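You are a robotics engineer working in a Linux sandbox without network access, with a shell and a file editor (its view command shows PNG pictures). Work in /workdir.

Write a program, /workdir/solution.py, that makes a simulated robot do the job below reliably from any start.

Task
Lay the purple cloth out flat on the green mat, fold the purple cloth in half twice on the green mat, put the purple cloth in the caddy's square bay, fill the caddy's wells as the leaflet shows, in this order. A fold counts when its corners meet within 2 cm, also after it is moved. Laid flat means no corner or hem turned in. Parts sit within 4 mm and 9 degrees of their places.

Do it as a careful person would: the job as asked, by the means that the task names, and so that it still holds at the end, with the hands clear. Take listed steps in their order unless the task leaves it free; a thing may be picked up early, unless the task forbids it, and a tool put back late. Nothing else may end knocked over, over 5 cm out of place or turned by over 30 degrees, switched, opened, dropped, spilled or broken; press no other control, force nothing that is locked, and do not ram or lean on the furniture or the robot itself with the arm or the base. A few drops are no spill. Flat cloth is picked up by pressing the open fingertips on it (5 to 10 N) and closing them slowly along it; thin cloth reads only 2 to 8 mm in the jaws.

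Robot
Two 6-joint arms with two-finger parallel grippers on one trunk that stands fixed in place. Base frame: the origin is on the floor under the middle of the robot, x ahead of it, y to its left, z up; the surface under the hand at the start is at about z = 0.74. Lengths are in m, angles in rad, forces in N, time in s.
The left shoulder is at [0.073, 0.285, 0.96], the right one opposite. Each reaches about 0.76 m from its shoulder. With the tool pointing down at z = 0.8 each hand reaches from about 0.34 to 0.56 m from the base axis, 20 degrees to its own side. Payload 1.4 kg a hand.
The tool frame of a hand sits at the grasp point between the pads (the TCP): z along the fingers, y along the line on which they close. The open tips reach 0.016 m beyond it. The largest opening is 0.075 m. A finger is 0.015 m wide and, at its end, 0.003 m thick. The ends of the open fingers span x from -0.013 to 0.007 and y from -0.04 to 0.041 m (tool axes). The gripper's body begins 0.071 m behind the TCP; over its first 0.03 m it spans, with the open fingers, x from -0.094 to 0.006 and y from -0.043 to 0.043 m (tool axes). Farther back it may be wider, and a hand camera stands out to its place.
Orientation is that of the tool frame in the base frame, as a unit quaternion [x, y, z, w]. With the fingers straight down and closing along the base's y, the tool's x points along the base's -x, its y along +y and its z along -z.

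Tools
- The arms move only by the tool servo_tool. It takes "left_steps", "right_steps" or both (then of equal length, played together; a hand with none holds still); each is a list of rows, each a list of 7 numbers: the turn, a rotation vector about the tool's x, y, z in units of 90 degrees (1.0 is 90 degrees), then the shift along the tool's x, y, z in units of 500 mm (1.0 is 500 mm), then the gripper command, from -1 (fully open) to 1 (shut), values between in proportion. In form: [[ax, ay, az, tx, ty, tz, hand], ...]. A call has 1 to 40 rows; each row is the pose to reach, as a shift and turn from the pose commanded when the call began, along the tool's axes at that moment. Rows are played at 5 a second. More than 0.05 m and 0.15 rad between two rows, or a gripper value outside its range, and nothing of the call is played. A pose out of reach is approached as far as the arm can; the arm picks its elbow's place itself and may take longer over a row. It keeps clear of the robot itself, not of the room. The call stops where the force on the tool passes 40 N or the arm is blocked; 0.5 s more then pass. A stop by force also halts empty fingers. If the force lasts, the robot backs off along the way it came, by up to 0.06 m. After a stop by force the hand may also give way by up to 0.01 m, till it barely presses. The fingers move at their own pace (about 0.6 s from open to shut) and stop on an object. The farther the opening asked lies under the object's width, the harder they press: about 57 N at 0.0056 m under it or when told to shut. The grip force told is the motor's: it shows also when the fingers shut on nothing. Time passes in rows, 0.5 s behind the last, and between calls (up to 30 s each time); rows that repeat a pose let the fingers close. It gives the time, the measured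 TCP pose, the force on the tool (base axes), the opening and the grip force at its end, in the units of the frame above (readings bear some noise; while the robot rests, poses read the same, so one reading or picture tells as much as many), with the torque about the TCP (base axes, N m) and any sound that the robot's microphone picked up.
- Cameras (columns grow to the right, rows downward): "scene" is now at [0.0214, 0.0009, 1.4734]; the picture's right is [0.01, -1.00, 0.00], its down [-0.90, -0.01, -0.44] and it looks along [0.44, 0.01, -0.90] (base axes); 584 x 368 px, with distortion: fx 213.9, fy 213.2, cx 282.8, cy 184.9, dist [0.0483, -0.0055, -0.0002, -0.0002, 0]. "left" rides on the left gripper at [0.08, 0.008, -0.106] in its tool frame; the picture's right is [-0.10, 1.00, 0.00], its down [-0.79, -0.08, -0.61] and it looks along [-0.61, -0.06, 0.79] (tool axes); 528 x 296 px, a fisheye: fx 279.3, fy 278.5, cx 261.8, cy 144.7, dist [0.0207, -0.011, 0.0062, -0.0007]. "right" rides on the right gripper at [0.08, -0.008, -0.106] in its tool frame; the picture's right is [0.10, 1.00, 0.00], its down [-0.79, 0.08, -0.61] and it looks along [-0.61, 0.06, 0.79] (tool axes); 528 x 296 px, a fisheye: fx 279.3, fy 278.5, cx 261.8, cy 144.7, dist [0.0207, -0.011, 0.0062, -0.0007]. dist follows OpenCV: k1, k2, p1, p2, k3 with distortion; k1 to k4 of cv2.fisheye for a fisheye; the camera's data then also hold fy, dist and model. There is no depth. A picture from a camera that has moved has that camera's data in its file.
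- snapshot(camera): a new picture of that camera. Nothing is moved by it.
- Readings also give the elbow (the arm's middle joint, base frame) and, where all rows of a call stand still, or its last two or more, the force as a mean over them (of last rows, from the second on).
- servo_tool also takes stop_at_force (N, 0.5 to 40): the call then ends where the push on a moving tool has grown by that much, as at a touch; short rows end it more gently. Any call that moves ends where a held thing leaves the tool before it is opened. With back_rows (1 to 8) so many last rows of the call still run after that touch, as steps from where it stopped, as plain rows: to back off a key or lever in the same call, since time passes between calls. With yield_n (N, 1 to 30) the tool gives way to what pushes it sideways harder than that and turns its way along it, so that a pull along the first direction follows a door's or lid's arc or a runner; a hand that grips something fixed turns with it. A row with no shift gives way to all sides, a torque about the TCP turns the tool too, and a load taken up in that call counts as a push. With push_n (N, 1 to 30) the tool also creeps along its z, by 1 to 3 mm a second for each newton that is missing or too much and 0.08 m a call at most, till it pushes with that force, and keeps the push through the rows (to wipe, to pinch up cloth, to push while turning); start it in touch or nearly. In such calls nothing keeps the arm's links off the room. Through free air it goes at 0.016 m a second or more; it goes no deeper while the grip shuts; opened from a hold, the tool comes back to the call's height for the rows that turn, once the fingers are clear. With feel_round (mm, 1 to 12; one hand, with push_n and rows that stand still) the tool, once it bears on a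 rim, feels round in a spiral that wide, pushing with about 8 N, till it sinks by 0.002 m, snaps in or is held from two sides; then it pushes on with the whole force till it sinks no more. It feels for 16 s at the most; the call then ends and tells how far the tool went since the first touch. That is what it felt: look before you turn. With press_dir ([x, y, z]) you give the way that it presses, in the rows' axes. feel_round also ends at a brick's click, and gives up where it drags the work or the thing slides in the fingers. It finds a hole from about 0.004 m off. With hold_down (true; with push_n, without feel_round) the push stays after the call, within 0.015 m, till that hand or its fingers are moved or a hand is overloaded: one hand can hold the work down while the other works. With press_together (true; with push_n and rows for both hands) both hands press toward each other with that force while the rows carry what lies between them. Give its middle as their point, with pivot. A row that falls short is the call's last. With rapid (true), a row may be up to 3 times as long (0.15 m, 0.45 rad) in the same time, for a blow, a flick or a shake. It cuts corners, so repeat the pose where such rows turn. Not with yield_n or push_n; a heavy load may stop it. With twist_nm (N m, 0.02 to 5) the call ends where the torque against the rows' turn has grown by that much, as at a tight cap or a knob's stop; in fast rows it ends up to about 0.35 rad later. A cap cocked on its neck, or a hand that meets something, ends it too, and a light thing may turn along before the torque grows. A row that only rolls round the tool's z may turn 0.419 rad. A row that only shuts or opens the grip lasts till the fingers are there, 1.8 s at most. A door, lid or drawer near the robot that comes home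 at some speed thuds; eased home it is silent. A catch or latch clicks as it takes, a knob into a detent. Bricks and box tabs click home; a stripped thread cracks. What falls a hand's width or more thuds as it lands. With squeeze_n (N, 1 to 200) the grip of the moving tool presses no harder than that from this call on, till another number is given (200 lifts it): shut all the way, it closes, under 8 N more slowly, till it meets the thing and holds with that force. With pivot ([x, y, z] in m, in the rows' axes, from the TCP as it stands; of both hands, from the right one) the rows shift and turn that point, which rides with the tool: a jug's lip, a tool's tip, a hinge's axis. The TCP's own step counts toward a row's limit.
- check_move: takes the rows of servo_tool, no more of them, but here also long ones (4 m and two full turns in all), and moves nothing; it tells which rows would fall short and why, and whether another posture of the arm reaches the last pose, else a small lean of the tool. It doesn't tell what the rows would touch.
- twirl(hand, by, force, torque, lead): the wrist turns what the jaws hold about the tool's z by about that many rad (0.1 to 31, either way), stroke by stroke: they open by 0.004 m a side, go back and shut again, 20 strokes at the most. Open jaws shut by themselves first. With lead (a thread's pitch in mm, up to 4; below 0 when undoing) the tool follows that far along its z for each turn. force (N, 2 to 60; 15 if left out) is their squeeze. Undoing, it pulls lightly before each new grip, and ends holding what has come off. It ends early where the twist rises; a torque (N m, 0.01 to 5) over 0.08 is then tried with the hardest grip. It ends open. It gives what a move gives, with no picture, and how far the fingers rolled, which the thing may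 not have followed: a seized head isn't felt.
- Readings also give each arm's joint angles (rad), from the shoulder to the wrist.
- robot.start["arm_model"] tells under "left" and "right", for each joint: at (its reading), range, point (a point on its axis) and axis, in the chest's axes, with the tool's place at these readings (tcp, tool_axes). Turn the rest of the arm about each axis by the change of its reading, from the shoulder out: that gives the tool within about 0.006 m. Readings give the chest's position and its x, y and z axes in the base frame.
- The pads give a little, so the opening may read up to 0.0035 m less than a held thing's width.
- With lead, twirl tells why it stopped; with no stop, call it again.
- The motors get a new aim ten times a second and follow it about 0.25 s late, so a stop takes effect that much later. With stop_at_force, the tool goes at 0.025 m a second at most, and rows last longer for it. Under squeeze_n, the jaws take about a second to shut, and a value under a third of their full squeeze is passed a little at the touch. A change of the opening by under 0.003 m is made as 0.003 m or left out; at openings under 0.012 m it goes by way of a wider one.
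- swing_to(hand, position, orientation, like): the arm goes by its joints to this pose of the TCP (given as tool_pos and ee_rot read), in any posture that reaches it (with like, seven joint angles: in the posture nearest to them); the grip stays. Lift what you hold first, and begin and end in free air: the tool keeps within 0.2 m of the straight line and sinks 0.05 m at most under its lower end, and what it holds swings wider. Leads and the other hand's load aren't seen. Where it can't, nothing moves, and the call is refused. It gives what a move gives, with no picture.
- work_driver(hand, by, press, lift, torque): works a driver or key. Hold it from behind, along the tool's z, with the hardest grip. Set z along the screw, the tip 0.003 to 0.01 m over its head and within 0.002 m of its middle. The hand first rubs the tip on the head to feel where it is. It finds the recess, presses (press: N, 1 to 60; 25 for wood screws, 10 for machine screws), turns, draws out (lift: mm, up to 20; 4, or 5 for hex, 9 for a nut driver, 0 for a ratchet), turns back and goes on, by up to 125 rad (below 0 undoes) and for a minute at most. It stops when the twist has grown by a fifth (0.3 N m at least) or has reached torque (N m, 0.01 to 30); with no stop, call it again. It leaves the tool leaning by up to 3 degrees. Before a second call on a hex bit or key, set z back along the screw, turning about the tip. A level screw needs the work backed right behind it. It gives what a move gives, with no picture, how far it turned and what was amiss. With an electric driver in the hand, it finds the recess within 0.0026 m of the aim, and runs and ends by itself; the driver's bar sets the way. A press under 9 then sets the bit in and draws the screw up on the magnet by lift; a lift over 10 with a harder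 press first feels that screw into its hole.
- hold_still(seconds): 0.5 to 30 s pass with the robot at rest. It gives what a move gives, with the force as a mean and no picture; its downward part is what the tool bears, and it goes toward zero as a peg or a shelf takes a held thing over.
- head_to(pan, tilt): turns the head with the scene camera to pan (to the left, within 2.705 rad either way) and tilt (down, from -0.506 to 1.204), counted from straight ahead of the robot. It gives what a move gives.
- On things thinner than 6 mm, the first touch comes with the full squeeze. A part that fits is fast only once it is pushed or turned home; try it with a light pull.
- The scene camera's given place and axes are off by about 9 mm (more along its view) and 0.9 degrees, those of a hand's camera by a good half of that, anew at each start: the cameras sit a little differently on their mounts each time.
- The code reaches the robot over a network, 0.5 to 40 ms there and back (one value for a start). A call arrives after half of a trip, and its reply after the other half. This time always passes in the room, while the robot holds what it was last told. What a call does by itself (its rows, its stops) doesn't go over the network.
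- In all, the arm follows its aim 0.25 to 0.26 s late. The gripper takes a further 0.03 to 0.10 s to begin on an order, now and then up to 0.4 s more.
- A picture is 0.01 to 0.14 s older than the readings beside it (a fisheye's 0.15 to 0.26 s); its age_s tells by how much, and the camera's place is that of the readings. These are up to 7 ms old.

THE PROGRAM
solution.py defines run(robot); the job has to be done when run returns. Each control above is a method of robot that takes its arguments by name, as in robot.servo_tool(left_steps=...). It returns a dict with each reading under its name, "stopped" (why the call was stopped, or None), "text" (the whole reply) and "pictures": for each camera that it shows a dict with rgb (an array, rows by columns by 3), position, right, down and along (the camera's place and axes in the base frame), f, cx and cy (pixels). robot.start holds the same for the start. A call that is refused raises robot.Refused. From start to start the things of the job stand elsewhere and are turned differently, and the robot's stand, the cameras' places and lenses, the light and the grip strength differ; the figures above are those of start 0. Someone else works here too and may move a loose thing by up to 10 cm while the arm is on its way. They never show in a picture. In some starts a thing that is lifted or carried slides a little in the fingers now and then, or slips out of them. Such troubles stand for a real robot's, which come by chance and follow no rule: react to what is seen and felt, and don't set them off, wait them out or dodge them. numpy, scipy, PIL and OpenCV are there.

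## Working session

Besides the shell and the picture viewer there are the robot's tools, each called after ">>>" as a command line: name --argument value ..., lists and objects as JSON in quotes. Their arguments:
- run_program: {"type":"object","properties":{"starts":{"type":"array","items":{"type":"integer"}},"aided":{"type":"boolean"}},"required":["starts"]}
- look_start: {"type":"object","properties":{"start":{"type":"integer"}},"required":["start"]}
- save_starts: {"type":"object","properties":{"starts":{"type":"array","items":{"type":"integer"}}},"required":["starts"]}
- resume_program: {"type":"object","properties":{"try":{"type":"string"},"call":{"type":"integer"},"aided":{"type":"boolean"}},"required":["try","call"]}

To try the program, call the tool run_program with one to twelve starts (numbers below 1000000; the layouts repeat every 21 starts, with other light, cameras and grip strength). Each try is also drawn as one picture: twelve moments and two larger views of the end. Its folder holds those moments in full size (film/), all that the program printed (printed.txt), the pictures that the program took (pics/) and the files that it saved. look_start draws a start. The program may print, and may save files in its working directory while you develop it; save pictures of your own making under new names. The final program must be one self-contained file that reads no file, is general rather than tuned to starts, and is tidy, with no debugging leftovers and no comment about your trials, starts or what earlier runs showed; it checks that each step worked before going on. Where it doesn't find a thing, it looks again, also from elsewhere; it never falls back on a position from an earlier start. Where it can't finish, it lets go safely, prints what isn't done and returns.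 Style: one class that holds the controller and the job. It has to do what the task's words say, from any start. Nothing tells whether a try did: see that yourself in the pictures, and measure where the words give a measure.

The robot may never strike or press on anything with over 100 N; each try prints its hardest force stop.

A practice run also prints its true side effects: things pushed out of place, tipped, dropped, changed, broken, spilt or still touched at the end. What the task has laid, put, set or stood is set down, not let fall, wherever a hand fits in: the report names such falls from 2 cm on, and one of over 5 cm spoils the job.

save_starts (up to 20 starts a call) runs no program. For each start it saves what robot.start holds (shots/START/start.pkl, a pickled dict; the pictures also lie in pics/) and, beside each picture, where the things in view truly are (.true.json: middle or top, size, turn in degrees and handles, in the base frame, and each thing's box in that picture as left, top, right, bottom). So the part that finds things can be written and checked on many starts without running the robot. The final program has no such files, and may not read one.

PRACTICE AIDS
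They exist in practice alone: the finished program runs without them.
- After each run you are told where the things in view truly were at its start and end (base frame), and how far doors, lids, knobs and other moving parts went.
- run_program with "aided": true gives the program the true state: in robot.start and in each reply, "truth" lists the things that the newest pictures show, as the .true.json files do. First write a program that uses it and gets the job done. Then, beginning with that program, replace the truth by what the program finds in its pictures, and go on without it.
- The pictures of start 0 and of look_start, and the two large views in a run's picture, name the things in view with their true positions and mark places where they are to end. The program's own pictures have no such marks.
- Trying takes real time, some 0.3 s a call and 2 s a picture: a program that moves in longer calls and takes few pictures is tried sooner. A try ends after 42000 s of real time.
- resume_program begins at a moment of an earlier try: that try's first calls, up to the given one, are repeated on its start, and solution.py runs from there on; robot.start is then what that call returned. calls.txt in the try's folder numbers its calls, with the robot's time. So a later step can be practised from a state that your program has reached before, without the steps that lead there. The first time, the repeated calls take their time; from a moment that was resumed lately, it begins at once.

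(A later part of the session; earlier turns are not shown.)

```bash
cd /workdir && cat src/p2_vis.py src/p3_ctl.py
```

```text
# ---- Pictures --------------------------------------------------------------------------
def half_level(core, strength):
    """Grows the sure part of a coloured patch out to where the colour has fallen by half."""
    core = cv2.morphologyEx(core.astype(np.float32), cv2.MORPH_OPEN, np.ones((3, 3), np.uint8))
    weight = cv2.GaussianBlur(core, (0, 0), 2.5)
    level = cv2.GaussianBlur(core * strength, (0, 0), 2.5) / (weight + 1e-6)
    return ((weight > 0.03) & (strength > 0.55 * level) | (weight > 0.8)).astype(np.float32)


def make_view(picture):
    """A picture with its lens, its pose and colour measures that do not depend on the light."""
    image = cv2.GaussianBlur(picture["rgb"].astype(np.float32), (0, 0), 0.8)
    logs, value = np.log(image + 6), image.mean(2)
    red, blue = logs[..., 0] - logs[..., 1], logs[..., 2] - logs[..., 1]
    grey = (np.abs(red) < 0.25) & (np.abs(blue) < 0.3)
    white = grey & (value >= np.percentile(value[grey], 92)) if grey.any() else ~grey
    red, blue = red - np.median(red[white]), blue - np.median(blue[white])
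    colour = image / np.median(image[white], 0)
    axes = Rotation.from_matrix(np.c_[picture["right"], picture["down"], picture["along"]]).as_matrix()
    return SimpleNamespace(
        rgb=picture["rgb"], pose=(np.array(picture["position"], float), axes),
        focal=np.array([picture["f"], picture["fy"]]), centre=np.array([picture["cx"], picture["cy"]]),
        lens=np.array(picture["dist"]), fisheye=picture["model"] == "fisheye",
        red=red, blue=blue, value=value / np.median(value[white]), colour=colour,
        green=((red < -0.25) & (blue < -0.02) & (blue > red)).astype(np.float32),
        purple=half_level((red > 0.1) & (blue > 0.28) & (blue > red), colour @ np.float32([-0.5, -0.5, 1])),
        hidden=np.zeros(value.shape, np.float32))


def project(view, points, pose=None):
    eye, axes = pose or view.pose
    seen, k = (np.asarray(points, float) - eye) @ axes, view.lens
    if view.fisheye:
        radius = np.hypot(seen[..., 0], seen[..., 1]) + 1e-12
        angle = np.arctan2(radius, seen[..., 2])
        a2 = np.minimum(angle ** 2, 2.2)
        flat = seen[..., :2] * (angle * (1 + a2 * (k[0] + a2 * (k[1] + a2 * (k[2] + a2 * k[3])))) / radius)[..., None]
    else:
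        x, y = np.moveaxis(seen[..., :2] / np.maximum(seen[..., 2:], 1e-3), -1, 0)
        r2 = np.minimum(x * x + y * y, 5)
        gain = 1 + r2 * (k[0] + r2 * (k[1] + r2 * k[4]))
        flat = np.stack([x * gain + 2 * k[2] * x * y + k[3] * (r2 + 2 * x * x),
                         y * gain + k[2] * (r2 + 2 * y * y) + 2 * k[3] * x * y], -1)
    return flat * view.focal + view.centre


def rays(view, pixels):
    flat = (np.asarray(pixels, float).reshape(-1, 2) - view.centre) / view.focal
    if view.fisheye:
        flat = cv2.fisheye.undistortPoints(flat[:, None], np.eye(3), view.lens)[:, 0]
    else:
        flat = cv2.undistortPoints(flat[:, None], np.eye(3), view.lens)[:, 0]
    return unit(np.c_[flat, np.ones(len(flat))]) @ view.pose[1].T


def on_plane(view, pixels, z):
    ray = rays(view, pixels)
    return view.pose[0] + ray * ((z - view.pose[0][2]) / np.minimum(ray[:, 2], -1e-3))[:, None]


def sample(image, pixels, outside=0):
    shape = pixels.shape[:-1]
    count = pixels.size // 2
    rows = np.resize(np.clip(pixels, -1e4, 1e4).astype(np.float32), (count // 512 + 1, 512, 2))
    values = cv2.remap(image, rows, None, cv2.INTER_LINEAR, borderMode=cv2.BORDER_CONSTANT, borderValue=outside)
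    return values.reshape((-1,) + image.shape[2:])[:count].reshape(shape + image.shape[2:])


def grid(frame, xs, ys, z):
    x, y = np.meshgrid(xs, ys, indexing="ij")
    return place(np.stack([x, y, np.full_like(x, z)], -1), frame)


def image_normals(view, points, directions, pose=None):
    """Pixels and outward normals of an outline that runs anticlockwise in the picture."""
    pixels = project(view, points, pose)
    along = unit(project(view, points + 1e-4 * directions, pose) - pixels)
    return pixels, np.c_[-along[:, 1], along[:, 0]]


def find_edges(view, pixels, normals, reach, kind):
    """Looks along each normal for an edge of this kind: where it is, and whether one is there."""
    steps = np.arange(-reach - 4, reach + 4.01, 0.5)
    line = pixels[:, None] + steps[None, :, None] * normals[:, None]
    value = sample(view.value, line)
    deep, inner, outer, beyond = slice(0, -16), slice(4, -12), slice(12, -4), slice(16, None)
    rise = value[:, 10:-6] - value[:, 6:-10]
    hidden = sample(view.hidden, line, 1) > 0
    ok = ~(hidden[:, inner] | hidden[:, outer] | hidden[:, 8:-8])
    cloth_or_mat = sample(view.green + view.purple, line) > 0.5
    if kind == "mat":
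        ok &= (sample(view.green, line[:, deep]) > 0.5) & (value[:, beyond] > 1.35 * value[:, deep])
        ok &= (np.abs(sample(view.red, line[:, beyond])) < 0.15) & ~cloth_or_mat[:, beyond]
    elif kind == "rim":
        ok &= (value[:, inner] < 0.55) & (value[:, beyond] > np.maximum(1.5 * value[:, inner], 0.35))
        ok &= (np.abs(sample(view.blue, line[:, beyond])) < 0.15) & ~cloth_or_mat[:, deep]
    elif kind == "well":
        ok &= (value[:, outer] < 0.55) & (value[:, outer] > 1.25 * value[:, inner])
        ok &= np.abs(sample(view.red, line[:, inner])) < 0.3
    elif kind == "brink":
        rise = -rise
        ok &= (value[:, inner] < 0.6) & (value[:, inner] > 1.3 * value[:, outer])
        ok &= np.abs(sample(view.red, line[:, inner])) < 0.3
    elif kind == "finger":
        ok = (value[:, inner] < 0.35) & (value[:, beyond] > 1.5 * value[:, inner]) & ~cloth_or_mat[:, deep]
    elif kind == "part":
        colour = np.sqrt(sample(view.colour, line))
        rise = np.linalg.norm(colour[:, 10:-6] - colour[:, 6:-10], axis=2)
    score = np.where(ok, rise, 0) * (1 - 0.3 * np.abs(steps[8:-8]) / reach)
    rows, best = np.arange(len(pixels)), np.clip(score.argmax(1), 1, score.shape[1] - 2)
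    before, peak, after = rise[rows, best - 1], rise[rows, best], rise[rows, best + 1]
    found = (score[rows, best] > (0.015 if kind in ("well", "brink", "part") else 0.035)) & (peak >= np.maximum(before, after))
    offset = steps[8:-8][best] + found * 0.25 * (before - after) / np.minimum(before - 2 * peak + after, -1e-6)
    return pixels + offset[:, None] * normals, found


def match_edges(view, edges, reach, pose=None):
    """Model points of which the edge was found, with the pixel found and its normal."""
    matches = [(np.zeros((0, 3)), np.zeros((0, 2)), np.zeros((0, 2)))]
    for kind, points, directions in edges:
        if len(points):
            pixels, normals = image_normals(view, points, directions, pose)
            pixels, found = find_edges(view, pixels, normals, reach, kind)
            matches.append((points[found], pixels[found], normals[found]))
    return [np.concatenate(column) for column in zip(*matches)]


def mat_edges(frame):
    corners = np.array([[1, -1, 0], [1, 1, 0], [-1, 1, 0], [-1, -1, 0]]) * MAT_HALF + MAT_Z * UP
    return [("mat", *outline(place(corners, frame), 0.012, trim=0.008))]


def caddy_edges(frame, eye, wells=range(len(WELLS))):
    """The caddy's top edges and the rims of its wells, where they show a contrast from `eye`."""
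    eye, (x, y) = local(eye, frame), CADDY_HALF
    block = outline([[-x, -0.04, BLOCK_Z], [-x, -y, BLOCK_Z], [x, -y, BLOCK_Z], [x, -0.04, BLOCK_Z]], 0.01, False, 0.005)
    walls = outline([[x, -0.03, WALL_Z], [x, y, WALL_Z], [-x, y, WALL_Z], [-x, -0.03, WALL_Z]], 0.011, False, 0.005)
    edges = []
    for (points, directions), solid in ((block, True), (walls, False)):
        facing = ((eye - points) * np.cross(directions, UP)).sum(1) / (eye[2] - points[:, 2])
        edges.append(("rim", points[facing < -0.02], directions[facing < -0.02]))
        if solid:
            edges.append(("brink", points[facing > 0.15], directions[facing > 0.15]))
    angles = np.linspace(0, 2 * np.pi, 24, endpoint=False)
    spokes = np.c_[np.cos(angles), np.sin(angles), 0 * angles]
    for well in WELLS[list(wells)]:
        points = at_height(well, BLOCK_Z) + well[2] * spokes
        floor = points + (points - eye) * (BLOCK_Z - WELL_Z) / (eye[2] - BLOCK_Z)
        dark = np.linalg.norm(floor[:, :2] - well[:2], axis=1) > well[2] + 0.003
        edges.append(("well", points[dark], np.cross(UP, spokes[dark])))
    return [(kind, place(points, frame), directions @ about_z(frame[2]).T) for kind, points, directions in edges]


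def finger_edges(opening):
    edges = []
    for side in (1, -1):
        corners = (FINGER + [0, opening / 2, 0]) * [1, side, 1]
        corners = corners if opening > 0.02 else corners[:4]
        edges.append(("finger", *outline(corners[::side], 0.0025, closed=False)))
    return edges


def hand_mask(view, mount, opening):
    """The pixels that the hand's own fingers and body cover."""
    mask = np.zeros(view.value.shape, np.uint8)
    finger = np.r_[[[0.008, 0.026, -0.075], [0.008, 0.025, -0.06]], FINGER, [[-0.06, 0, -0.055], [-0.06, 0.02, -0.075]]]
    shapes = [(finger + [0, opening / 2, 0]) * [1, side, 1] for side in (1, -1)]
    shapes.append([[0.008, 0.06, -0.061], [0.008, -0.06, -0.061], [0.02, -0.06, -0.11], [0.02, 0.06, -0.11]])
    for shape in shapes:
        cv2.fillPoly(mask, [project(view, outline(shape, 0.004)[0], mount).round().astype(np.int32)], 1)
    return cv2.dilate(mask, np.ones((7, 7), np.uint8)).astype(np.float32)


def fit_edges(view, pose_for, edges_for, spread, reaches, blur=0.4):
    """Finds the small change whose camera pose lays the model's edges on those of the picture.

    Gives the change, its information matrix and the number of edge points that agree.
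    """
    change = np.zeros(len(spread))
    for reach in reaches:
        pose = pose_for(change)
        points, pixels, normals = match_edges(view, edges_for(pose[0], reach), reach, pose)

        def misfit(trial):
            across = ((project(view, points, pose_for(trial)) - pixels) * normals).sum(1)
            across = across / max(reach / 6, blur)
            return np.r_[np.sign(across) * np.sqrt(np.log1p(across ** 2)), trial / spread]

        fit = least_squares(misfit, change, x_scale=spread, max_nfev=30)
        change = fit.x
    slopes = fit.jac[:len(points)]
    return change, slopes.T @ slopes, int((np.abs(fit.fun[:len(points)]) < 1.4).sum())



def cloth_shape(view, frame, xs, ys, z):
    """The cloth's outline, area and corners within a patch of the table, or None."""
    points, step = grid(frame, xs, ys, z), xs[1] - xs[0]
    pixels = project(view, points)
    hidden = sample(view.hidden, pixels, 1) > 0
    hidden[[0, -1]] = hidden[:, [0, -1]] = True
    mask = ((sample(view.purple, pixels) > 0.5) & ~hidden).astype(np.uint8)
    contours = cv2.findContours(mask, cv2.RETR_EXTERNAL, cv2.CHAIN_APPROX_NONE)[0]
    contour = max(contours, key=cv2.contourArea, default=None)
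    if contour is None or cv2.contourArea(contour) * step ** 2 < 0.0004:
        return None
    mask = cv2.drawContours(np.zeros(mask.shape, np.float32), [contour], -1, 1, -1)
    columns, rows = contour[:, 0].T
    disc = cv2.getStructuringElement(cv2.MORPH_ELLIPSE, (2 * round(0.016 / step) + 1,) * 2).astype(np.float32)
    share = cv2.filter2D(mask, -1, disc / disc.sum())[rows, columns]
    inside = cv2.filter2D(mask[..., None] * points, -1, disc / disc.sum())[rows, columns] / share[:, None]
    free = cv2.distanceTransform((~hidden).astype(np.uint8), cv2.DIST_L2, 3)[rows, columns] * step > 0.008
    edge, corners = points[rows, columns], []
    for i in np.argsort(share):
        near = np.linalg.norm(edge - edge[i], axis=1) < 0.022
        if share[i] > 0.49:
            break
        if free[i] and share[i] <= share[near].min():
            corners.append(Corner(edge[i], unit(at_height(edge[i] - inside[i], 0)), share[i], view.pose[0]))
        free &= ~near
    return SimpleNamespace(edge=edge, corners=corners, area=mask.sum() * step ** 2,
                           middle=points[mask > 0].mean(0), view=view)


def hem_shadow(view, a, b):
    """How clearly a step in brightness, as at a hem that lies on top, runs over the cloth from a to b."""
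    share, across = np.linspace(0.1, 0.9, 30)[:, None], unit(np.cross(UP, b - a))
    offsets = np.arange(-0.012, 0.013, 0.004)
    lines = np.array([a + share * (b - a) + (first + share * (last - first) + 4 * bow * share * (1 - share)) * across
                      for first in offsets for last in offsets for bow in offsets])
    pixels = [project(view, lines + offset * across) for offset in (-0.009, -0.003, 0.003, 0.009)]
    steps = np.diff([np.log(sample(view.value, spot) + 0.02) for spot in pixels], axis=0)
    step = np.clip((steps[1] - (steps[0] + steps[2]) / 2) / 0.12, -1, 1)
    inside = cv2.erode(view.purple, np.ones((3, 3), np.uint8))
    return np.abs((step * sample(inside, pixels[0]) * sample(inside, pixels[3])).mean(1)).max()


def cloth_near(view, point, half=0.08):
    steps = np.arange(-half, half, 0.001)
    shape = cloth_shape(view, (point[0], point[1], 0), steps, steps, point[2])
    if shape is None:
        raise Trouble("the cloth is not where it was expected")
    return shape


def corner_near(view, point, outward, within=0.035):
    """The cloth's corner that points `outward` close to `point`."""
    costs = [(np.linalg.norm(corner.point - point) + 0.3 * corner.share, corner)
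             for corner in cloth_near(view, point).corners
             if corner.outward @ outward > 0.6 and np.linalg.norm(corner.point - point) < within]
    if not costs:
        raise Trouble("a corner of the cloth is not where it was expected")
    return min(costs, key=lambda entry: entry[0])[1]


def corner_at(corner, z):
    """The corner moved along its line of sight to another height."""
    ray = corner.point - corner.eye
    return corner._replace(point=corner.eye + ray * (z - corner.eye[2]) / ray[2])


def cloth_box(shape, yaw):
    """The smallest box round the cloth: its frame, its sides, and the cloth's own corners in it.

    The corners come in the order near right, near left, far left, far right.
    """
    turned = np.radians(cv2.minAreaRect(shape.edge[:, :2].astype(np.float32))[2])
    yaw += wrap(turned - yaw, np.pi / 2)
    edge = local(shape.edge, (0, 0, yaw))
    frame = np.r_[place((edge.min(0) + edge.max(0)) / 2, (0, 0, yaw))[:2], yaw]
    corners = shape.edge[(edge[:, :2] @ [[-1, -1, 1, 1], [-1, 1, 1, -1]]).argmax(0)]
    return frame, np.ptp(edge[:, :2], axis=0), corners


def caddy_guess(view, mat):
    """The frame at which a slate-blue patch of the caddy's size stands out best from the table."""
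    step, best = 0.004, (0.45, None)
    slate = ((view.value < 0.6) & (view.blue - view.red > 0.04) & (view.blue < 0.3) & (view.red > -0.25)).astype(np.float32)
    slate -= view.value > 0.65
    inner = tuple(int(size) | 1 for size in 2 * CADDY_HALF[::-1] / step)
    outer = inner[0] + 10, inner[1] + 10
    for yaw in mat[2] + np.arange(-0.6, 0.61, 0.03):
        points = grid((*place([0, -0.45, 0], mat)[:2], yaw), np.arange(-0.32, 0.32, step), np.arange(-0.45, 0.45, step), BLOCK_Z)
< truncated lines 285-454 >
...             np.clip(1 - 2 * row[6] / FULL_OPENING, -1, 1)].tolist()
                    for row, pose in ((row, forward(hand, row)) for row in rows)]
                self.command[hand], self.opening[hand] = rows[-1, :6], rows[-1, 6]
            self.reply = self.robot.servo_tool(**steps, **options)
            cut_short = self.reply["stopped"] or any("out of reach" in key for key in self.reply)
            if cut_short or "push_n" in options:
                self.command.update({hand: self.joints(hand) for hand in commands})
                self.adrift |= set(commands)
            if cut_short:
                return False
        return True

    def drive(self, paths, openings=None, rest=0, **options):
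        """Takes the joints along their paths, leading each by as much as its friction holds it back."""
        commands = {}
        for hand, path in paths.items():
            last = self.joints(hand)
            lead, commands[hand] = self.command[hand] - last, []
            limits = np.clip(lead, -1.7 * JOINT_LAG, -JOINT_LAG), np.clip(lead, JOINT_LAG, 1.7 * JOINT_LAG)
            for q in list(path) + [path[-1]] * rest:
                lead, last = np.clip(lead + 3 * (q - last), *limits), q
                commands[hand].append(q + lead)
        return self.play(commands, openings, **options)

    def follow(self, routes, step=0.03, openings=None, rest=0, adapt=False, **options):
        """Moves the fingertips in straight lines, the hands passing their n-th poses together.

        With `adapt` the hands lean and roll away from the given axes where their reach calls for it.
        """
        paths, last = {hand: [] for hand in routes}, {hand: self.pose(hand) for hand in routes}
        for stage in zip(*routes.values()):
            goals = dict(zip(routes, stage))
            count = 1 + int(max(stride(last[hand], goals[hand], step, min(0.12, 6 * step)) for hand in goals))
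            for hand, goal in goals.items():
                poses = [between(last[hand], goal, (i + 1) / count) for i in range(count)]
                paths[hand] += [self.solve(hand, self.reach(hand, *pose, give=0.03) if adapt else pose)[0]
                                for pose in poses]
            last = goals
        return self.drive(paths, openings, rest, **options)

    def swing(self, goals, openings=None, rest=0):
        """Moves the hands through free air, each joint turning evenly."""
        ends = {hand: (self.joints(hand), self.solve(hand, goal)[0]) for hand, goal in goals.items()}
        count = 1
        for hand in goals:
            poses = [forward(hand, q)[:2] for q in np.linspace(*ends[hand], 9)]
            count = max(count, 1 + int(8 * max(stride(a, b, 0.045, 0.135) for a, b in zip(poses, poses[1:]))))
        return self.drive({hand: np.linspace(*ends[hand], count + 1)[1:] for hand in goals}, openings, rest)

    def settle(self, goals, tolerance=0.0015, tries=3):
        """Works off what the joints' friction leaves between the fingertips and their goal points."""
        for _ in range(tries):
            commands = {}
            for hand, goal in goals.items():
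                miss, (point, axes), q = goal - self.pose(hand)[0], self.read_pose(hand), self.joints(hand)
                if np.linalg.norm(miss) > tolerance:
                    change = inverse(hand, (point + miss, axes))[0] - q
                    slack = np.maximum(JOINT_LAG - np.sign(change) * (self.command[hand] - q), 0)
                    commands[hand] = [self.command[hand] + change + 0.8 * slack * np.clip(change / 0.002, -1, 1)]
            if not commands or not self.play(commands):
                return

    def press(self, hands, force=7.0):
        """Lowers fingertips that are about to touch till they bear on what lies under them."""
        heights = {hand: np.inf for hand in hands}
        for _ in range(8):
            commands = {}
            for hand, before in heights.items():
                heights[hand], push = self.pose(hand)[0][2], self.reply[hand + "_force"][2]
                if push < force or (push < 2 * force and before - heights[hand] > 0.0012):
                    point, axes, _ = forward(hand, self.command[hand])
                    depth = np.clip(0.0015 * (force - push), 0.003, 0.008)
                    commands[hand] = [inverse(hand, (point - depth * UP, axes))[0]]
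            if not commands or not self.play(commands):
                return

    def grip(self, openings, rows=1, **options):
        widths = {hand: np.linspace(self.opening[hand], end, rows + 1)[1:] for hand, end in openings.items()}
        return self.play({hand: [self.command[hand]] * rows for hand in openings}, widths, **options)

    def rise(self, *hands, z=0.9):
        """Lifts the hands clear, and there pins down any command that a stop has left unknown."""
        poses = {hand: self.pose(hand) for hand in hands}
        routes = {hand: [(at_height(tip, z), axes)] for hand, (tip, axes) in poses.items() if tip[2] < z - 0.01}
        if routes:
            self.follow(routes, 0.03, adapt=True)
        for hand in sorted(self.adrift & set(hands)):
            q = self.joints(hand)
            with suppress(self.robot.Refused):
                self.reply = self.robot.swing_to(
                    hand=hand, position=list(self.reply[hand + "_tool_pos"]),
                    orientation=list(self.reply[hand + "_ee_rot"]), like=list(self.reply[hand + "_joint angles"]))
                self.command[hand] = q
                self.adrift.remove(hand)

    def park(self, *hands):
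        """Takes the hands out of the scene camera's sight."""
        hands = hands or tuple(SIDE)
        self.rise(*hands)
        self.swing({hand: (arm_base(hand) + [0.02, 0.23 * SIDE[hand], 0.015], tool_axes(1.48 * SIDE[hand], 0.1))
                    for hand in hands}, {hand: FULL_OPENING for hand in hands})

    # ---- Looking -----------------------------------------------------------------------
    def snapshot(self, camera):
        return make_view(self.robot.snapshot(camera=camera)["pictures"][camera])

    def landmarks(self, eye, reach, caddy=True):
        edges = mat_edges(self.mat)
        if caddy and self.caddy is not None and reach < 8 and np.linalg.norm(eye[:2] - self.caddy[:2]) < 0.42:
            edges += caddy_edges(self.caddy, eye, [i for i in range(len(WELLS)) if i not in self.filled])
        return edges

    def turn_head(self, pan):
        if pan != self.pan:
            self.robot.head_to(pan=float(pan), tilt=1.0)
            self.reply, self.pan = self.robot.hold_still(seconds=0.5), pan

    def scene(self, aside=0.0):
        """A picture from the head, registered on the mat."""
        self.turn_head(self.gaze + aside)
        view = self.snapshot("scene")
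        given = view.pose

        def pose_for(change):
            return compose(given, nudged((np.zeros(3), np.eye(3)), self.scene_change + change))

        change, _, count = fit_edges(view, pose_for, lambda eye, reach: mat_edges(self.mat),
                                     np.array([0.002] * 3 + [0.004] * 3), (4, 2.5))
        view.pose = pose_for(change if count > 30 else np.zeros(6))
        return view

    def look(self, hand, learn=True, caddy=True):
        """A picture from a resting hand, registered on the mat and the caddy."""
        self.reply = self.robot.hold_still(seconds=0.5)
        view = self.snapshot(hand)
        self.register(hand, view, learn, caddy)
        return view

    def register(self, hand, view, learn=True, caddy=True, coarse=False):
        mount = self.mount[hand]
        if not hasattr(view, "joints"):
            read_axes = view.pose[1] @ camera_on_tool(hand, np.zeros(6))[1].T
            view.joints = inverse(hand, (self.read_pose(hand)[0], read_axes))[0]
            view.opening = self.width(hand)
        tool, fingers = true_pose(hand, view.joints, self.errors[hand]), hand_mask(view, mount, view.opening)
        view.pose, poses = compose(tool, mount), {part: (foot, np.eye(3)) for part, foot in self.feet.items()}
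        poses.update({part: compose(tool, (foot + TIP, axes)) for part, (foot, axes) in self.held.items()})
        view.hidden = np.max([fingers] + [part_mask(view, part, pose) for part, pose in poses.items()], 0)
        spread, reaches = np.array([0.0025] * 3 + [0.007] * 3), (7, 4, 2.5)
        if coarse:
            spread, reaches = np.array([0.015] * 3 + [0.05] * 3), (45, 30, 18, 10, 6, 3, 2.5)
        change, weight, view.support = fit_edges(
            view, lambda change: compose(nudged(tool, change), mount),
            lambda eye, reach: self.landmarks(eye, reach, caddy), spread, reaches)
        view.tool, view.hidden = nudged(tool, change), fingers
        view.pose = compose(view.tool, mount)
        if learn and view.support >= 25:
            certainty = np.linalg.inv(4 * np.linalg.inv(weight + np.diag(spread ** -2.0) / 50)
                                      + np.diag([0.0008] * 3 + [0.002] * 3) ** 2)
            self.sightings[hand].append((view.joints, view.tool, np.linalg.cholesky(certainty).T))
            self.fit_arm(hand)

    def fit_arm(self, hand):
        errors = self.errors[hand]
        for _ in range(3):
            slopes, misses = [np.diag(1 / ARM_SPREAD)], [-errors / ARM_SPREAD]
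            for q, seen, weight in self.sightings[hand][-40:]:
                pose, slope = true_pose(hand, q, errors, slopes=True)
                miss = weight @ np.r_[seen[0] - pose[0], turn_of(seen[1] @ pose[1].T)]
                trust = 1 / np.sqrt(1 + miss @ miss / 12)
                slopes.append(trust * weight @ slope)
                misses.append(trust * miss)
            errors = errors + np.linalg.lstsq(np.concatenate(slopes), np.concatenate(misses), rcond=None)[0]
        self.errors[hand] = errors

    def viewpoint(self, hand, target, away=0.3, roll=0.0, lowest=0.865, slant=0.0):
        """A reachable pose from which the hand's camera sees `target` just clear of the fingertips."""
        facing, (eye, lens) = bearing(hand, target), self.mount[hand]
        sight, options = unit(lens @ [0, -0.27, 1]), []
        for swivel, lean in product((0, 0.5, -0.5, 1, -1), np.arange(-0.7, 0.75, 0.05)):
            axes = tool_axes(facing, lean, roll + swivel)
            cost = abs(np.arccos(-(axes @ sight)[2]) - slant) + abs(swivel)
            options += [(cost + 3 * extra, (target - axes @ (eye + (away + extra) * sight - TIP), axes))
                        for extra in np.arange(0, 0.2, 0.02)]
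        for _, pose in sorted(options, key=lambda option: option[0]):
            if pose[0][2] >= lowest and distance(hand, pose[0]) > 0.15 and inverse(hand, (pose[0] - pose[1] @ TIP, pose[1]))[1] > 0.25:
                return pose
        raise Trouble(f"the {hand} hand cannot look at {np.round(target, 2).tolist()}")

    def find_mat(self):
        """Turns the head till the mat is found, then centres it between mat and caddy."""
        for pan in (0.0, 0.6, -0.6):
            self.turn_head(pan)
            view = self.snapshot("scene")
            steps = np.arange(-1.0, 1.0, 0.004)
            points = grid((0, 0, 0), steps[steps > 0.05], steps, MAT_Z)
            green = cv2.morphologyEx((sample(view.green, project(view, points)) > 0.5).astype(np.uint8),
                                     cv2.MORPH_OPEN, np.ones((5, 5), np.uint8))
            count, labels, stats, _ = cv2.connectedComponentsWithStats(green)
            if count < 2 or stats[1:, 4].max() * 0.004 ** 2 < 0.08:
                continue
            patch = points[labels == 1 + stats[1:, 4].argmax()]
            yaw = wrap(np.radians(cv2.minAreaRect(patch[:, :2].astype(np.float32))[2]), np.pi / 2)
            square = local(patch, (0, 0, yaw))
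            middle = place([square[:, 0].max() - MAT_HALF, square[:, 1].min() + MAT_HALF, 0], (0, 0, yaw))
            self.mat = np.r_[middle[:2], yaw]
            self.gaze = heading(place([0, -0.2, TABLE_Z], self.mat))
            self.turn_head(self.gaze)
            view = self.snapshot("scene")
            given, frame = view.pose, self.mat

            def pose_for(change):
                eye, axes = compose(given, nudged((np.zeros(3), np.eye(3)), change))
                moved = frame + change[6:]
                return place(local(eye, moved), frame), about_z(-change[8]) @ axes

            change, _, count = fit_edges(view, pose_for, lambda eye, reach: mat_edges(frame),
                                         np.array([0.007] * 3 + [0.01] * 3 + [0.05, 0.05, 0.1]), (12, 7, 4, 2.5))
            if count > 60:
                self.mat, self.scene_change = frame + change[6:], change[:6]
                return
        raise Trouble("the green mat is not to be seen")

    def calibrate(self, hand):
        """Learns how the camera sits on the hand and how the arm errs, from views of the mat."""
        corner = place([-0.08, -0.1 if hand == "left" else -0.22, MAT_Z], self.mat)
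        shots = [(corner, 0.36, 0.0, 0.6), (corner, 0.36, 1.0, 0.6), (corner, 0.36, -1.0, 0.6),
                 (place([0.18, -0.2, MAT_Z], self.mat), 0.3, 0.0, 0.8),
                 (place([0.16, 0.16 if hand == "left" else -0.2, MAT_Z], self.mat), 0.3, 0.5 * SIDE[hand], 0.5),
                 (place([-0.15, -0.2, MAT_Z], self.mat), 0.3, -0.4, 0.3)]
        views = []
        for target, away, roll, slant in shots:
            with suppress(Trouble):
                pose = self.viewpoint(hand, target, away, roll, 0.885, slant)
                self.swing({hand: pose}, {hand: 0.0 if len(views) % 2 else FULL_OPENING}, rest=2)
                view = self.snapshot(hand)
                read_axes = view.pose[1] @ camera_on_tool(hand, np.zeros(6))[1].T
                view.joints, view.opening = inverse(hand, (self.read_pose(hand)[0], read_axes))[0], self.width(hand)
                views.append(view)
        shift, spread = np.zeros(6), np.array([0.004] * 3 + [0.006] * 3)
        for reach in (22, 12, 6, 3, 2):
            matches = [(view, *match_edges(view, finger_edges(view.opening), reach, camera_on_tool(hand, shift)))
                       for view in views]

            def misfit(trial):
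                mount = camera_on_tool(hand, trial)
                return np.concatenate([((project(view, points, mount) - pixels) * normals).sum(1) * 4 / reach
                                       for view, points, pixels, normals in matches] + [trial / spread])

            shift = least_squares(misfit, shift, loss="soft_l1", x_scale=spread).x
        self.mount[hand] = camera_on_tool(hand, shift)
        for coarse in (True, True, False):
            self.sightings[hand] = []
            for view in views:
                self.register(hand, view, caddy=False, coarse=coarse)
        if len(self.sightings[hand]) < 3:
            raise Trouble(f"the {hand} hand's camera does not find the mat")
        return views
```

```bash
cd /workdir && sed -n 283,362p src/p2_vis.py && sed -n 1,95p src/p3_ctl.py && cat src/p3z_world.py
```

```text
    for yaw in mat[2] + np.arange(-0.6, 0.61, 0.03):
        points = grid((*place([0, -0.45, 0], mat)[:2], yaw), np.arange(-0.32, 0.32, step), np.arange(-0.45, 0.45, step), BLOCK_Z)
        patch = sample(slate, project(view, points))
        inside, whole = (cv2.boxFilter(patch, -1, size, normalize=False, borderType=cv2.BORDER_CONSTANT) for size in (inner, outer))
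        score = inside / np.prod(inner) - (whole - inside) / (np.prod(outer) - np.prod(inner))
        if score.max() > best[0]:
            best = score.max(), np.r_[points.reshape(-1, 3)[score.argmax(), :2], yaw]
    return best[1]


def part_radius(part, share):
    return part.radius * np.interp(share, *zip(*part.profile))


def part_misfit(view, part, feet):
    """For each of these places of its foot, how badly the part's colours and outline fit the picture (0 to 1)."""
    front = unit((view.pose[0] - feet) * [1, 1, 0])
    image = np.dstack([view.red, view.blue, np.log(view.value + 0.02), 1 - view.hidden])

    def seen(spots):
        share, radius, angle = np.array(spots, float).T[..., None, None]
        points = feet + radius * (np.cos(angle) * front + np.sin(angle) * np.cross(UP, front)) + share * part.height * UP
        return sample(image, project(view, points))

    colours = seen([(share, part_radius(part, share) * (0.55 if share == 1 else 1), angle * (2.6 if share == 1 else 1))
                    for share, *_ in part.looks for angle in (-0.9, -0.3, 0.3, 0.9)])
    expected = np.repeat(part.looks, 4, 0)[:, None, 1:]
    tolerance = 0.05 + 0.33 * np.hypot(expected[..., 0], expected[..., 1])
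    shade = colours[..., 2] - np.log(expected[..., 2])
    shade -= np.clip(np.median(shade, 0), -0.7, 0.1)
    extreme = (expected[..., 2] == expected[..., 2].max()) * 1.0 - (expected[..., 2] == expected[..., 2].min())
    misfit = (((colours[..., :2] - expected[..., :2]) ** 2).sum(2) / tolerance ** 2
              + (shade / np.where(shade * extreme > 0, 0.6, 0.2)) ** 2)
    inside = np.where(colours[..., 3] < 0.5, 0.45, misfit / (misfit + 3)).mean(0)
    rim = [(share, side * np.pi / 2) for share in (0.1, 0.3, 0.55, 0.7) for side in (1, -1)]
    rim += [(0, angle) for angle in (-0.8, 0, 0.8)] + [(1, angle) for angle in (-2.4, -1.6, 1.6, 2.4, np.pi)]
    inner, outer = (seen([(share, part_radius(part, share) + step, angle) for share, angle in rim]) for step in (-0.0035, 0.003))
    contrast = ((inner - outer)[..., :3] ** 2).sum(2) / 0.12 ** 2
    return 0.6 * inside + 0.4 * np.where(inner[..., 3] * outer[..., 3] < 0.5, 0.4, 1 / (1 + contrast)).mean(0)


def part_mask(view, part, pose):
    """The pixels that a part covers."""
    spokes = np.array([towards(angle) for angle in np.arange(0, 6.2, 0.4)])
    rings = [pose[0] + ((radius * part.radius + 0.002) * spokes + share * part.height * UP) @ pose[1].T for share, radius in part.profile]
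    mask = np.zeros(view.value.shape, np.float32)
    if (pose[0] - view.pose[0]) @ view.pose[1][:, 2] > 0.03:
        cv2.fillConvexPoly(mask, cv2.convexHull(project(view, np.concatenate(rings)).round().astype(np.int32)), 1)
    return mask


def part_edges(part, eye):
    """The outline of a part that stands at the origin, as seen from `eye`."""
    front, edges = heading(eye), []
    for share, middle in ((0, front), (1, front + np.pi * (eye[2] > part.height))):
        radius = part_radius(part, share)
        spokes = np.array([towards(middle + angle) for angle in np.linspace(-1.1, 1.1, int(radius / 0.0009))])
        edges.append(("part", share * part.height * UP + radius * spokes, np.cross(UP, spokes)))
    shares = np.arange(0.002, part.height, 0.002) / part.height
    shares = shares[(shares < 0.66) | (shares > 0.86)]
    for side in (1, -1):
        spoke = towards(front + side * np.arccos(min(part.radius / np.hypot(*eye[:2]), 1)))
        points = np.outer(part_radius(part, shares), spoke) + np.outer(shares * part.height, UP)
        edges.append(("part", points, np.tile(UP, (len(points), 1))))
    return edges


def fit_part(view, part, pose, spread, reach=0.005):
    """Moves the part's pose (foot and axes) onto its outline. Also gives the share of the outline that fits."""
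    def camera_for(change):
        foot, axes = compose(pose, nudged((np.zeros(3), np.eye(3)), change))
        return axes.T @ (view.pose[0] - foot), axes.T @ view.pose[1]

    pixels = reach * view.focal[0] / np.linalg.norm(view.pose[0] - pose[0])
    change, _, count = fit_edges(view, camera_for, lambda eye, reach: part_edges(part, eye), np.array(spread),
                                 np.geomspace(max(pixels, 3), 3, 3).round(), 0.8)
    camera = camera_for(change)
    points = np.concatenate([edge[1] for edge in part_edges(part, camera[0])])
    visible = (sample(view.hidden, project(view, points, camera), 1) == 0).sum()
    return compose(pose, nudged((np.zeros(3), np.eye(3)), change)), count / max(visible, 20)

class Packer:
    """Controls the two arms and does the job with them."""

    def __init__(self, robot):
        self.robot = robot
        self.reply = robot.start
        self.command = {hand: self.joints(hand) for hand in SIDE}
        self.adrift = set(SIDE)
        self.opening = {hand: FULL_OPENING for hand in SIDE}
        self.errors = {hand: np.zeros(len(ARM_SPREAD)) for hand in SIDE}
        self.mount = {hand: camera_on_tool(hand, np.zeros(6)) for hand in SIDE}
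        self.sightings = {hand: [] for hand in SIDE}
        self.scene_change = np.zeros(6)
        self.pan = self.gaze = None
        self.mat = self.sheet = None
        self.caddy = None
        self.feet, self.held = {}, {}
        self.filled = []

    # ---- Moving the arms ---------------------------------------------------------------
    def read_pose(self, hand):
        return (np.array(self.reply[hand + "_tool_pos"], float),
                Rotation.from_quat(self.reply[hand + "_ee_rot"]).as_matrix())

    def joints(self, hand):
        return inverse(hand, self.read_pose(hand))[0]

    def pose(self, hand):
        """The true place of the fingertips and the tool's true axes, as far as they are known."""
        point, axes = true_pose(hand, self.joints(hand), self.errors[hand])
        return point + axes @ TIP, axes

    def width(self, hand):
        return self.reply[hand + "_gripper_width"]

    def solve(self, hand, pose):
        """The joint readings at which the fingertips are truly at `pose`, and the reach left over."""
        goal = reading = pose[0] - pose[1] @ TIP, pose[1]
        for _ in range(3):
            q = inverse(hand, reading)[0]
            read, true = forward(hand, q), true_pose(hand, q, self.errors[hand])
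            reading = goal[0] + read[0] - true[0], read[1] @ true[1].T @ goal[1]
        return inverse(hand, reading)

    def reach(self, hand, tip, axes, spare=0.08, give=0.0):
        """The pose with the fingertips at `tip` that the arm can take with the least change of `axes`.

        Where no axes will do, the tips may fall short by up to `give`.
        """
        q = self.solve(hand, (tip, axes))[0]
        read, true = forward(hand, q), true_pose(hand, q, self.errors[hand])
        across, stretch = towards(bearing(hand, tip) - np.pi / 2), unit(np.cross(axes[:, 2], tip - arm_base(hand)))
        for lean, hinge in product(np.arange(0, 1.5, 0.02), (stretch, -across, across, towards(np.pi / 2))):
            trial = turn(lean * hinge) @ axes
            for _ in range(2):
                q, margin = inverse(hand, (tip - trial @ TIP + read[0] - true[0], read[1] @ true[1].T @ trial))
                trial = trial @ about_z(SIDE[hand] * (q[5] - np.clip(q[5], -MOST_ROLL, MOST_ROLL)))
            if margin > spare - 0.05 and self.solve(hand, (tip, trial))[1] > spare:
                return tip, trial
        if give > 0:
            return self.reach(hand, tip + 0.006 * unit(arm_base(hand) + [0.3, 0, 0] - tip), axes, spare, give - 0.006)
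        raise Trouble(f"the {hand} hand cannot reach {np.round(tip, 2).tolist()}")

    def choose(self, hand, options, opening, without=None, room=(-1, 0.004)):
        """The cheapest of these options (cost, poses, ...) whose poses the arm reaches with room for fingers and hand."""
        for option in sorted(options, key=lambda option: option[0]):
            if all(inverse(hand, (pose[0] - pose[1] @ TIP, pose[1]))[1] > -0.2 and self.solve(hand, pose)[1] > 0.1
                   and np.greater(self.clearance(pose, opening, without), room).all() for pose in option[1]):
                return option[1:]
        raise Trouble(f"the {hand} hand has no pose with enough room")

    def play(self, commands, openings=None, **options):
        """Plays equally long lists of joint commands. Tells whether they ran to their end."""
        count = len(next(iter(commands.values())))
        table = {hand: np.c_[np.r_[[self.command[hand]], rows],
                             np.r_[self.opening[hand],
                                   np.broadcast_to((openings or {}).get(hand, self.opening[hand]), count)]]
                 for hand, rows in commands.items()}
        strides = np.zeros(count)
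        for hand, rows in table.items():
            poses = [forward(hand, row)[:2] for row in rows]
            strides = np.maximum(strides, [stride(a, b, 0.047, 0.142) for a, b in zip(poses, poses[1:])])
        times = np.concatenate([np.linspace(i, i + 1, int(size) + 2)[1:] for i, size in enumerate(strides)])
        for chunk in np.array_split(times, (len(times) + 39) // 40):
            steps = {}
            for hand, rows in table.items():
                point, axes, _ = forward(hand, self.command[hand])
                rows = np.array([np.interp(chunk, np.arange(count + 1), column) for column in rows.T]).T
                steps[hand + "_steps"] = [
                    np.r_[turn_of(axes.T @ pose[1]) / (np.pi / 2), axes.T @ (pose[0] - point) / 0.5,
                          np.clip(1 - 2 * row[6] / FULL_OPENING, -1, 1)].tolist()
                    for row, pose in ((row, forward(hand, row)) for row in rows)]
                self.command[hand], self.opening[hand] = rows[-1, :6], rows[-1, 6]
            self.reply = self.robot.servo_tool(**steps, **options)

    # ---- The things on the table -------------------------------------------------------
    def fit_caddy(self, view, spread, reaches):
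        """Moves the caddy's frame onto its edges in a picture. Gives the number of edge points that agree."""
        frame, given = self.caddy, view.pose
        wells = [i for i in range(len(WELLS)) if i not in self.filled]

        def pose_for(change):
            return place(local(given[0], frame + change), frame), about_z(-change[2]) @ given[1]

        change, _, count = fit_edges(view, pose_for, lambda eye, reach: caddy_edges(frame, eye, wells),
                                     np.array([spread, spread, 6 * spread]), reaches)
        if count >= 20:
            self.caddy = frame + change
            self.feet.update({part: self.well(part) for part in PARTS if part.well in self.filled})
        return count

    def well(self, part):
        return place(at_height(WELLS[part.well], WELL_Z), self.caddy)

    def survey_table(self, *views):
        """Finds the caddy and the loose parts from the head, and from these hand pictures."""
        self.park()
        for aside in (0.0, -0.5, 0.4):
            view = self.scene(aside)
            guess = caddy_guess(view, self.mat)
            if guess is not None:
                if self.caddy is None or (np.abs(guess - self.caddy) > [0.018, 0.018, 0.1]).any():
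                    self.caddy = guess
                    self.fit_caddy(view, 0.005, (3, 2.5, 2.5))
                self.find_parts([view, *views])
                return view
        raise Trouble("the caddy is not to be seen")

    def find_parts(self, views):
        """Gives each loose part the place at which it fits all these pictures best, the clearest part first."""
        feet = grid(self.mat, np.arange(-0.32, 0.2, 0.004), np.arange(-0.8, 0.22, 0.004), TABLE_Z).reshape(-1, 3)
        inside = local(feet, self.caddy)
        feet = feet[(inside[:, 0] < -CADDY_HALF[0]) | (np.abs(inside[:, 1]) > CADDY_HALF[1] + 0.15 * (inside[:, 0] > 0.12))]
        misfits = {part: np.mean([part_misfit(view, part, feet) for view in views], 0)
                   for part in PARTS if part.well not in self.filled}
        for part in misfits.keys() & self.feet.keys():
            misfits[part] += np.interp(np.linalg.norm(feet - self.feet[part], axis=1), [0.005, 0.02, 0.12, 0.3], [0, 0.02, 0.03, 0.07])
        while misfits:
            part = min(misfits, key=lambda part: misfits[part].min())
            foot = feet[misfits.pop(part).argmin()]
            if np.linalg.norm(foot - self.feet.get(part, 0)) > 0.008:
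                self.feet[part] = foot
            for other, misfit in misfits.items():
                misfit[np.linalg.norm(feet - foot, axis=1) < part.radius + other.radius - 0.004] = 1

    def clearance(self, pose, opening, without=None):
        """How far the fingers, and how far the rest of the hand, stay from the things on the table."""
        gaps = []
        for points, fingers in zip(hand_points(round(opening, 3)), (True, False)):
            points = pose[0] + points @ pose[1].T
            inside = local(points, self.caddy)
            top = [CADDY_HALF[0], BAY_MIDDLE[1] - BAY_HALF, BLOCK_Z] if fingers else [*CADDY_HALF, WALL_Z]
            gap = [gap_to_box(inside, [*-CADDY_HALF, 0], top), points[:, 2] - TABLE_Z + fingers,
                   gap_to_box(inside - np.outer(inside[:, 2] - TABLE_Z, [0.35, 0, 0]), *LEAFLET_ROOM)]
            gap += [gap_to_part(points, part, foot) for part, foot in self.feet.items() if not (fingers and part is without)]
            gaps.append(np.min(gap))
        return gaps
```

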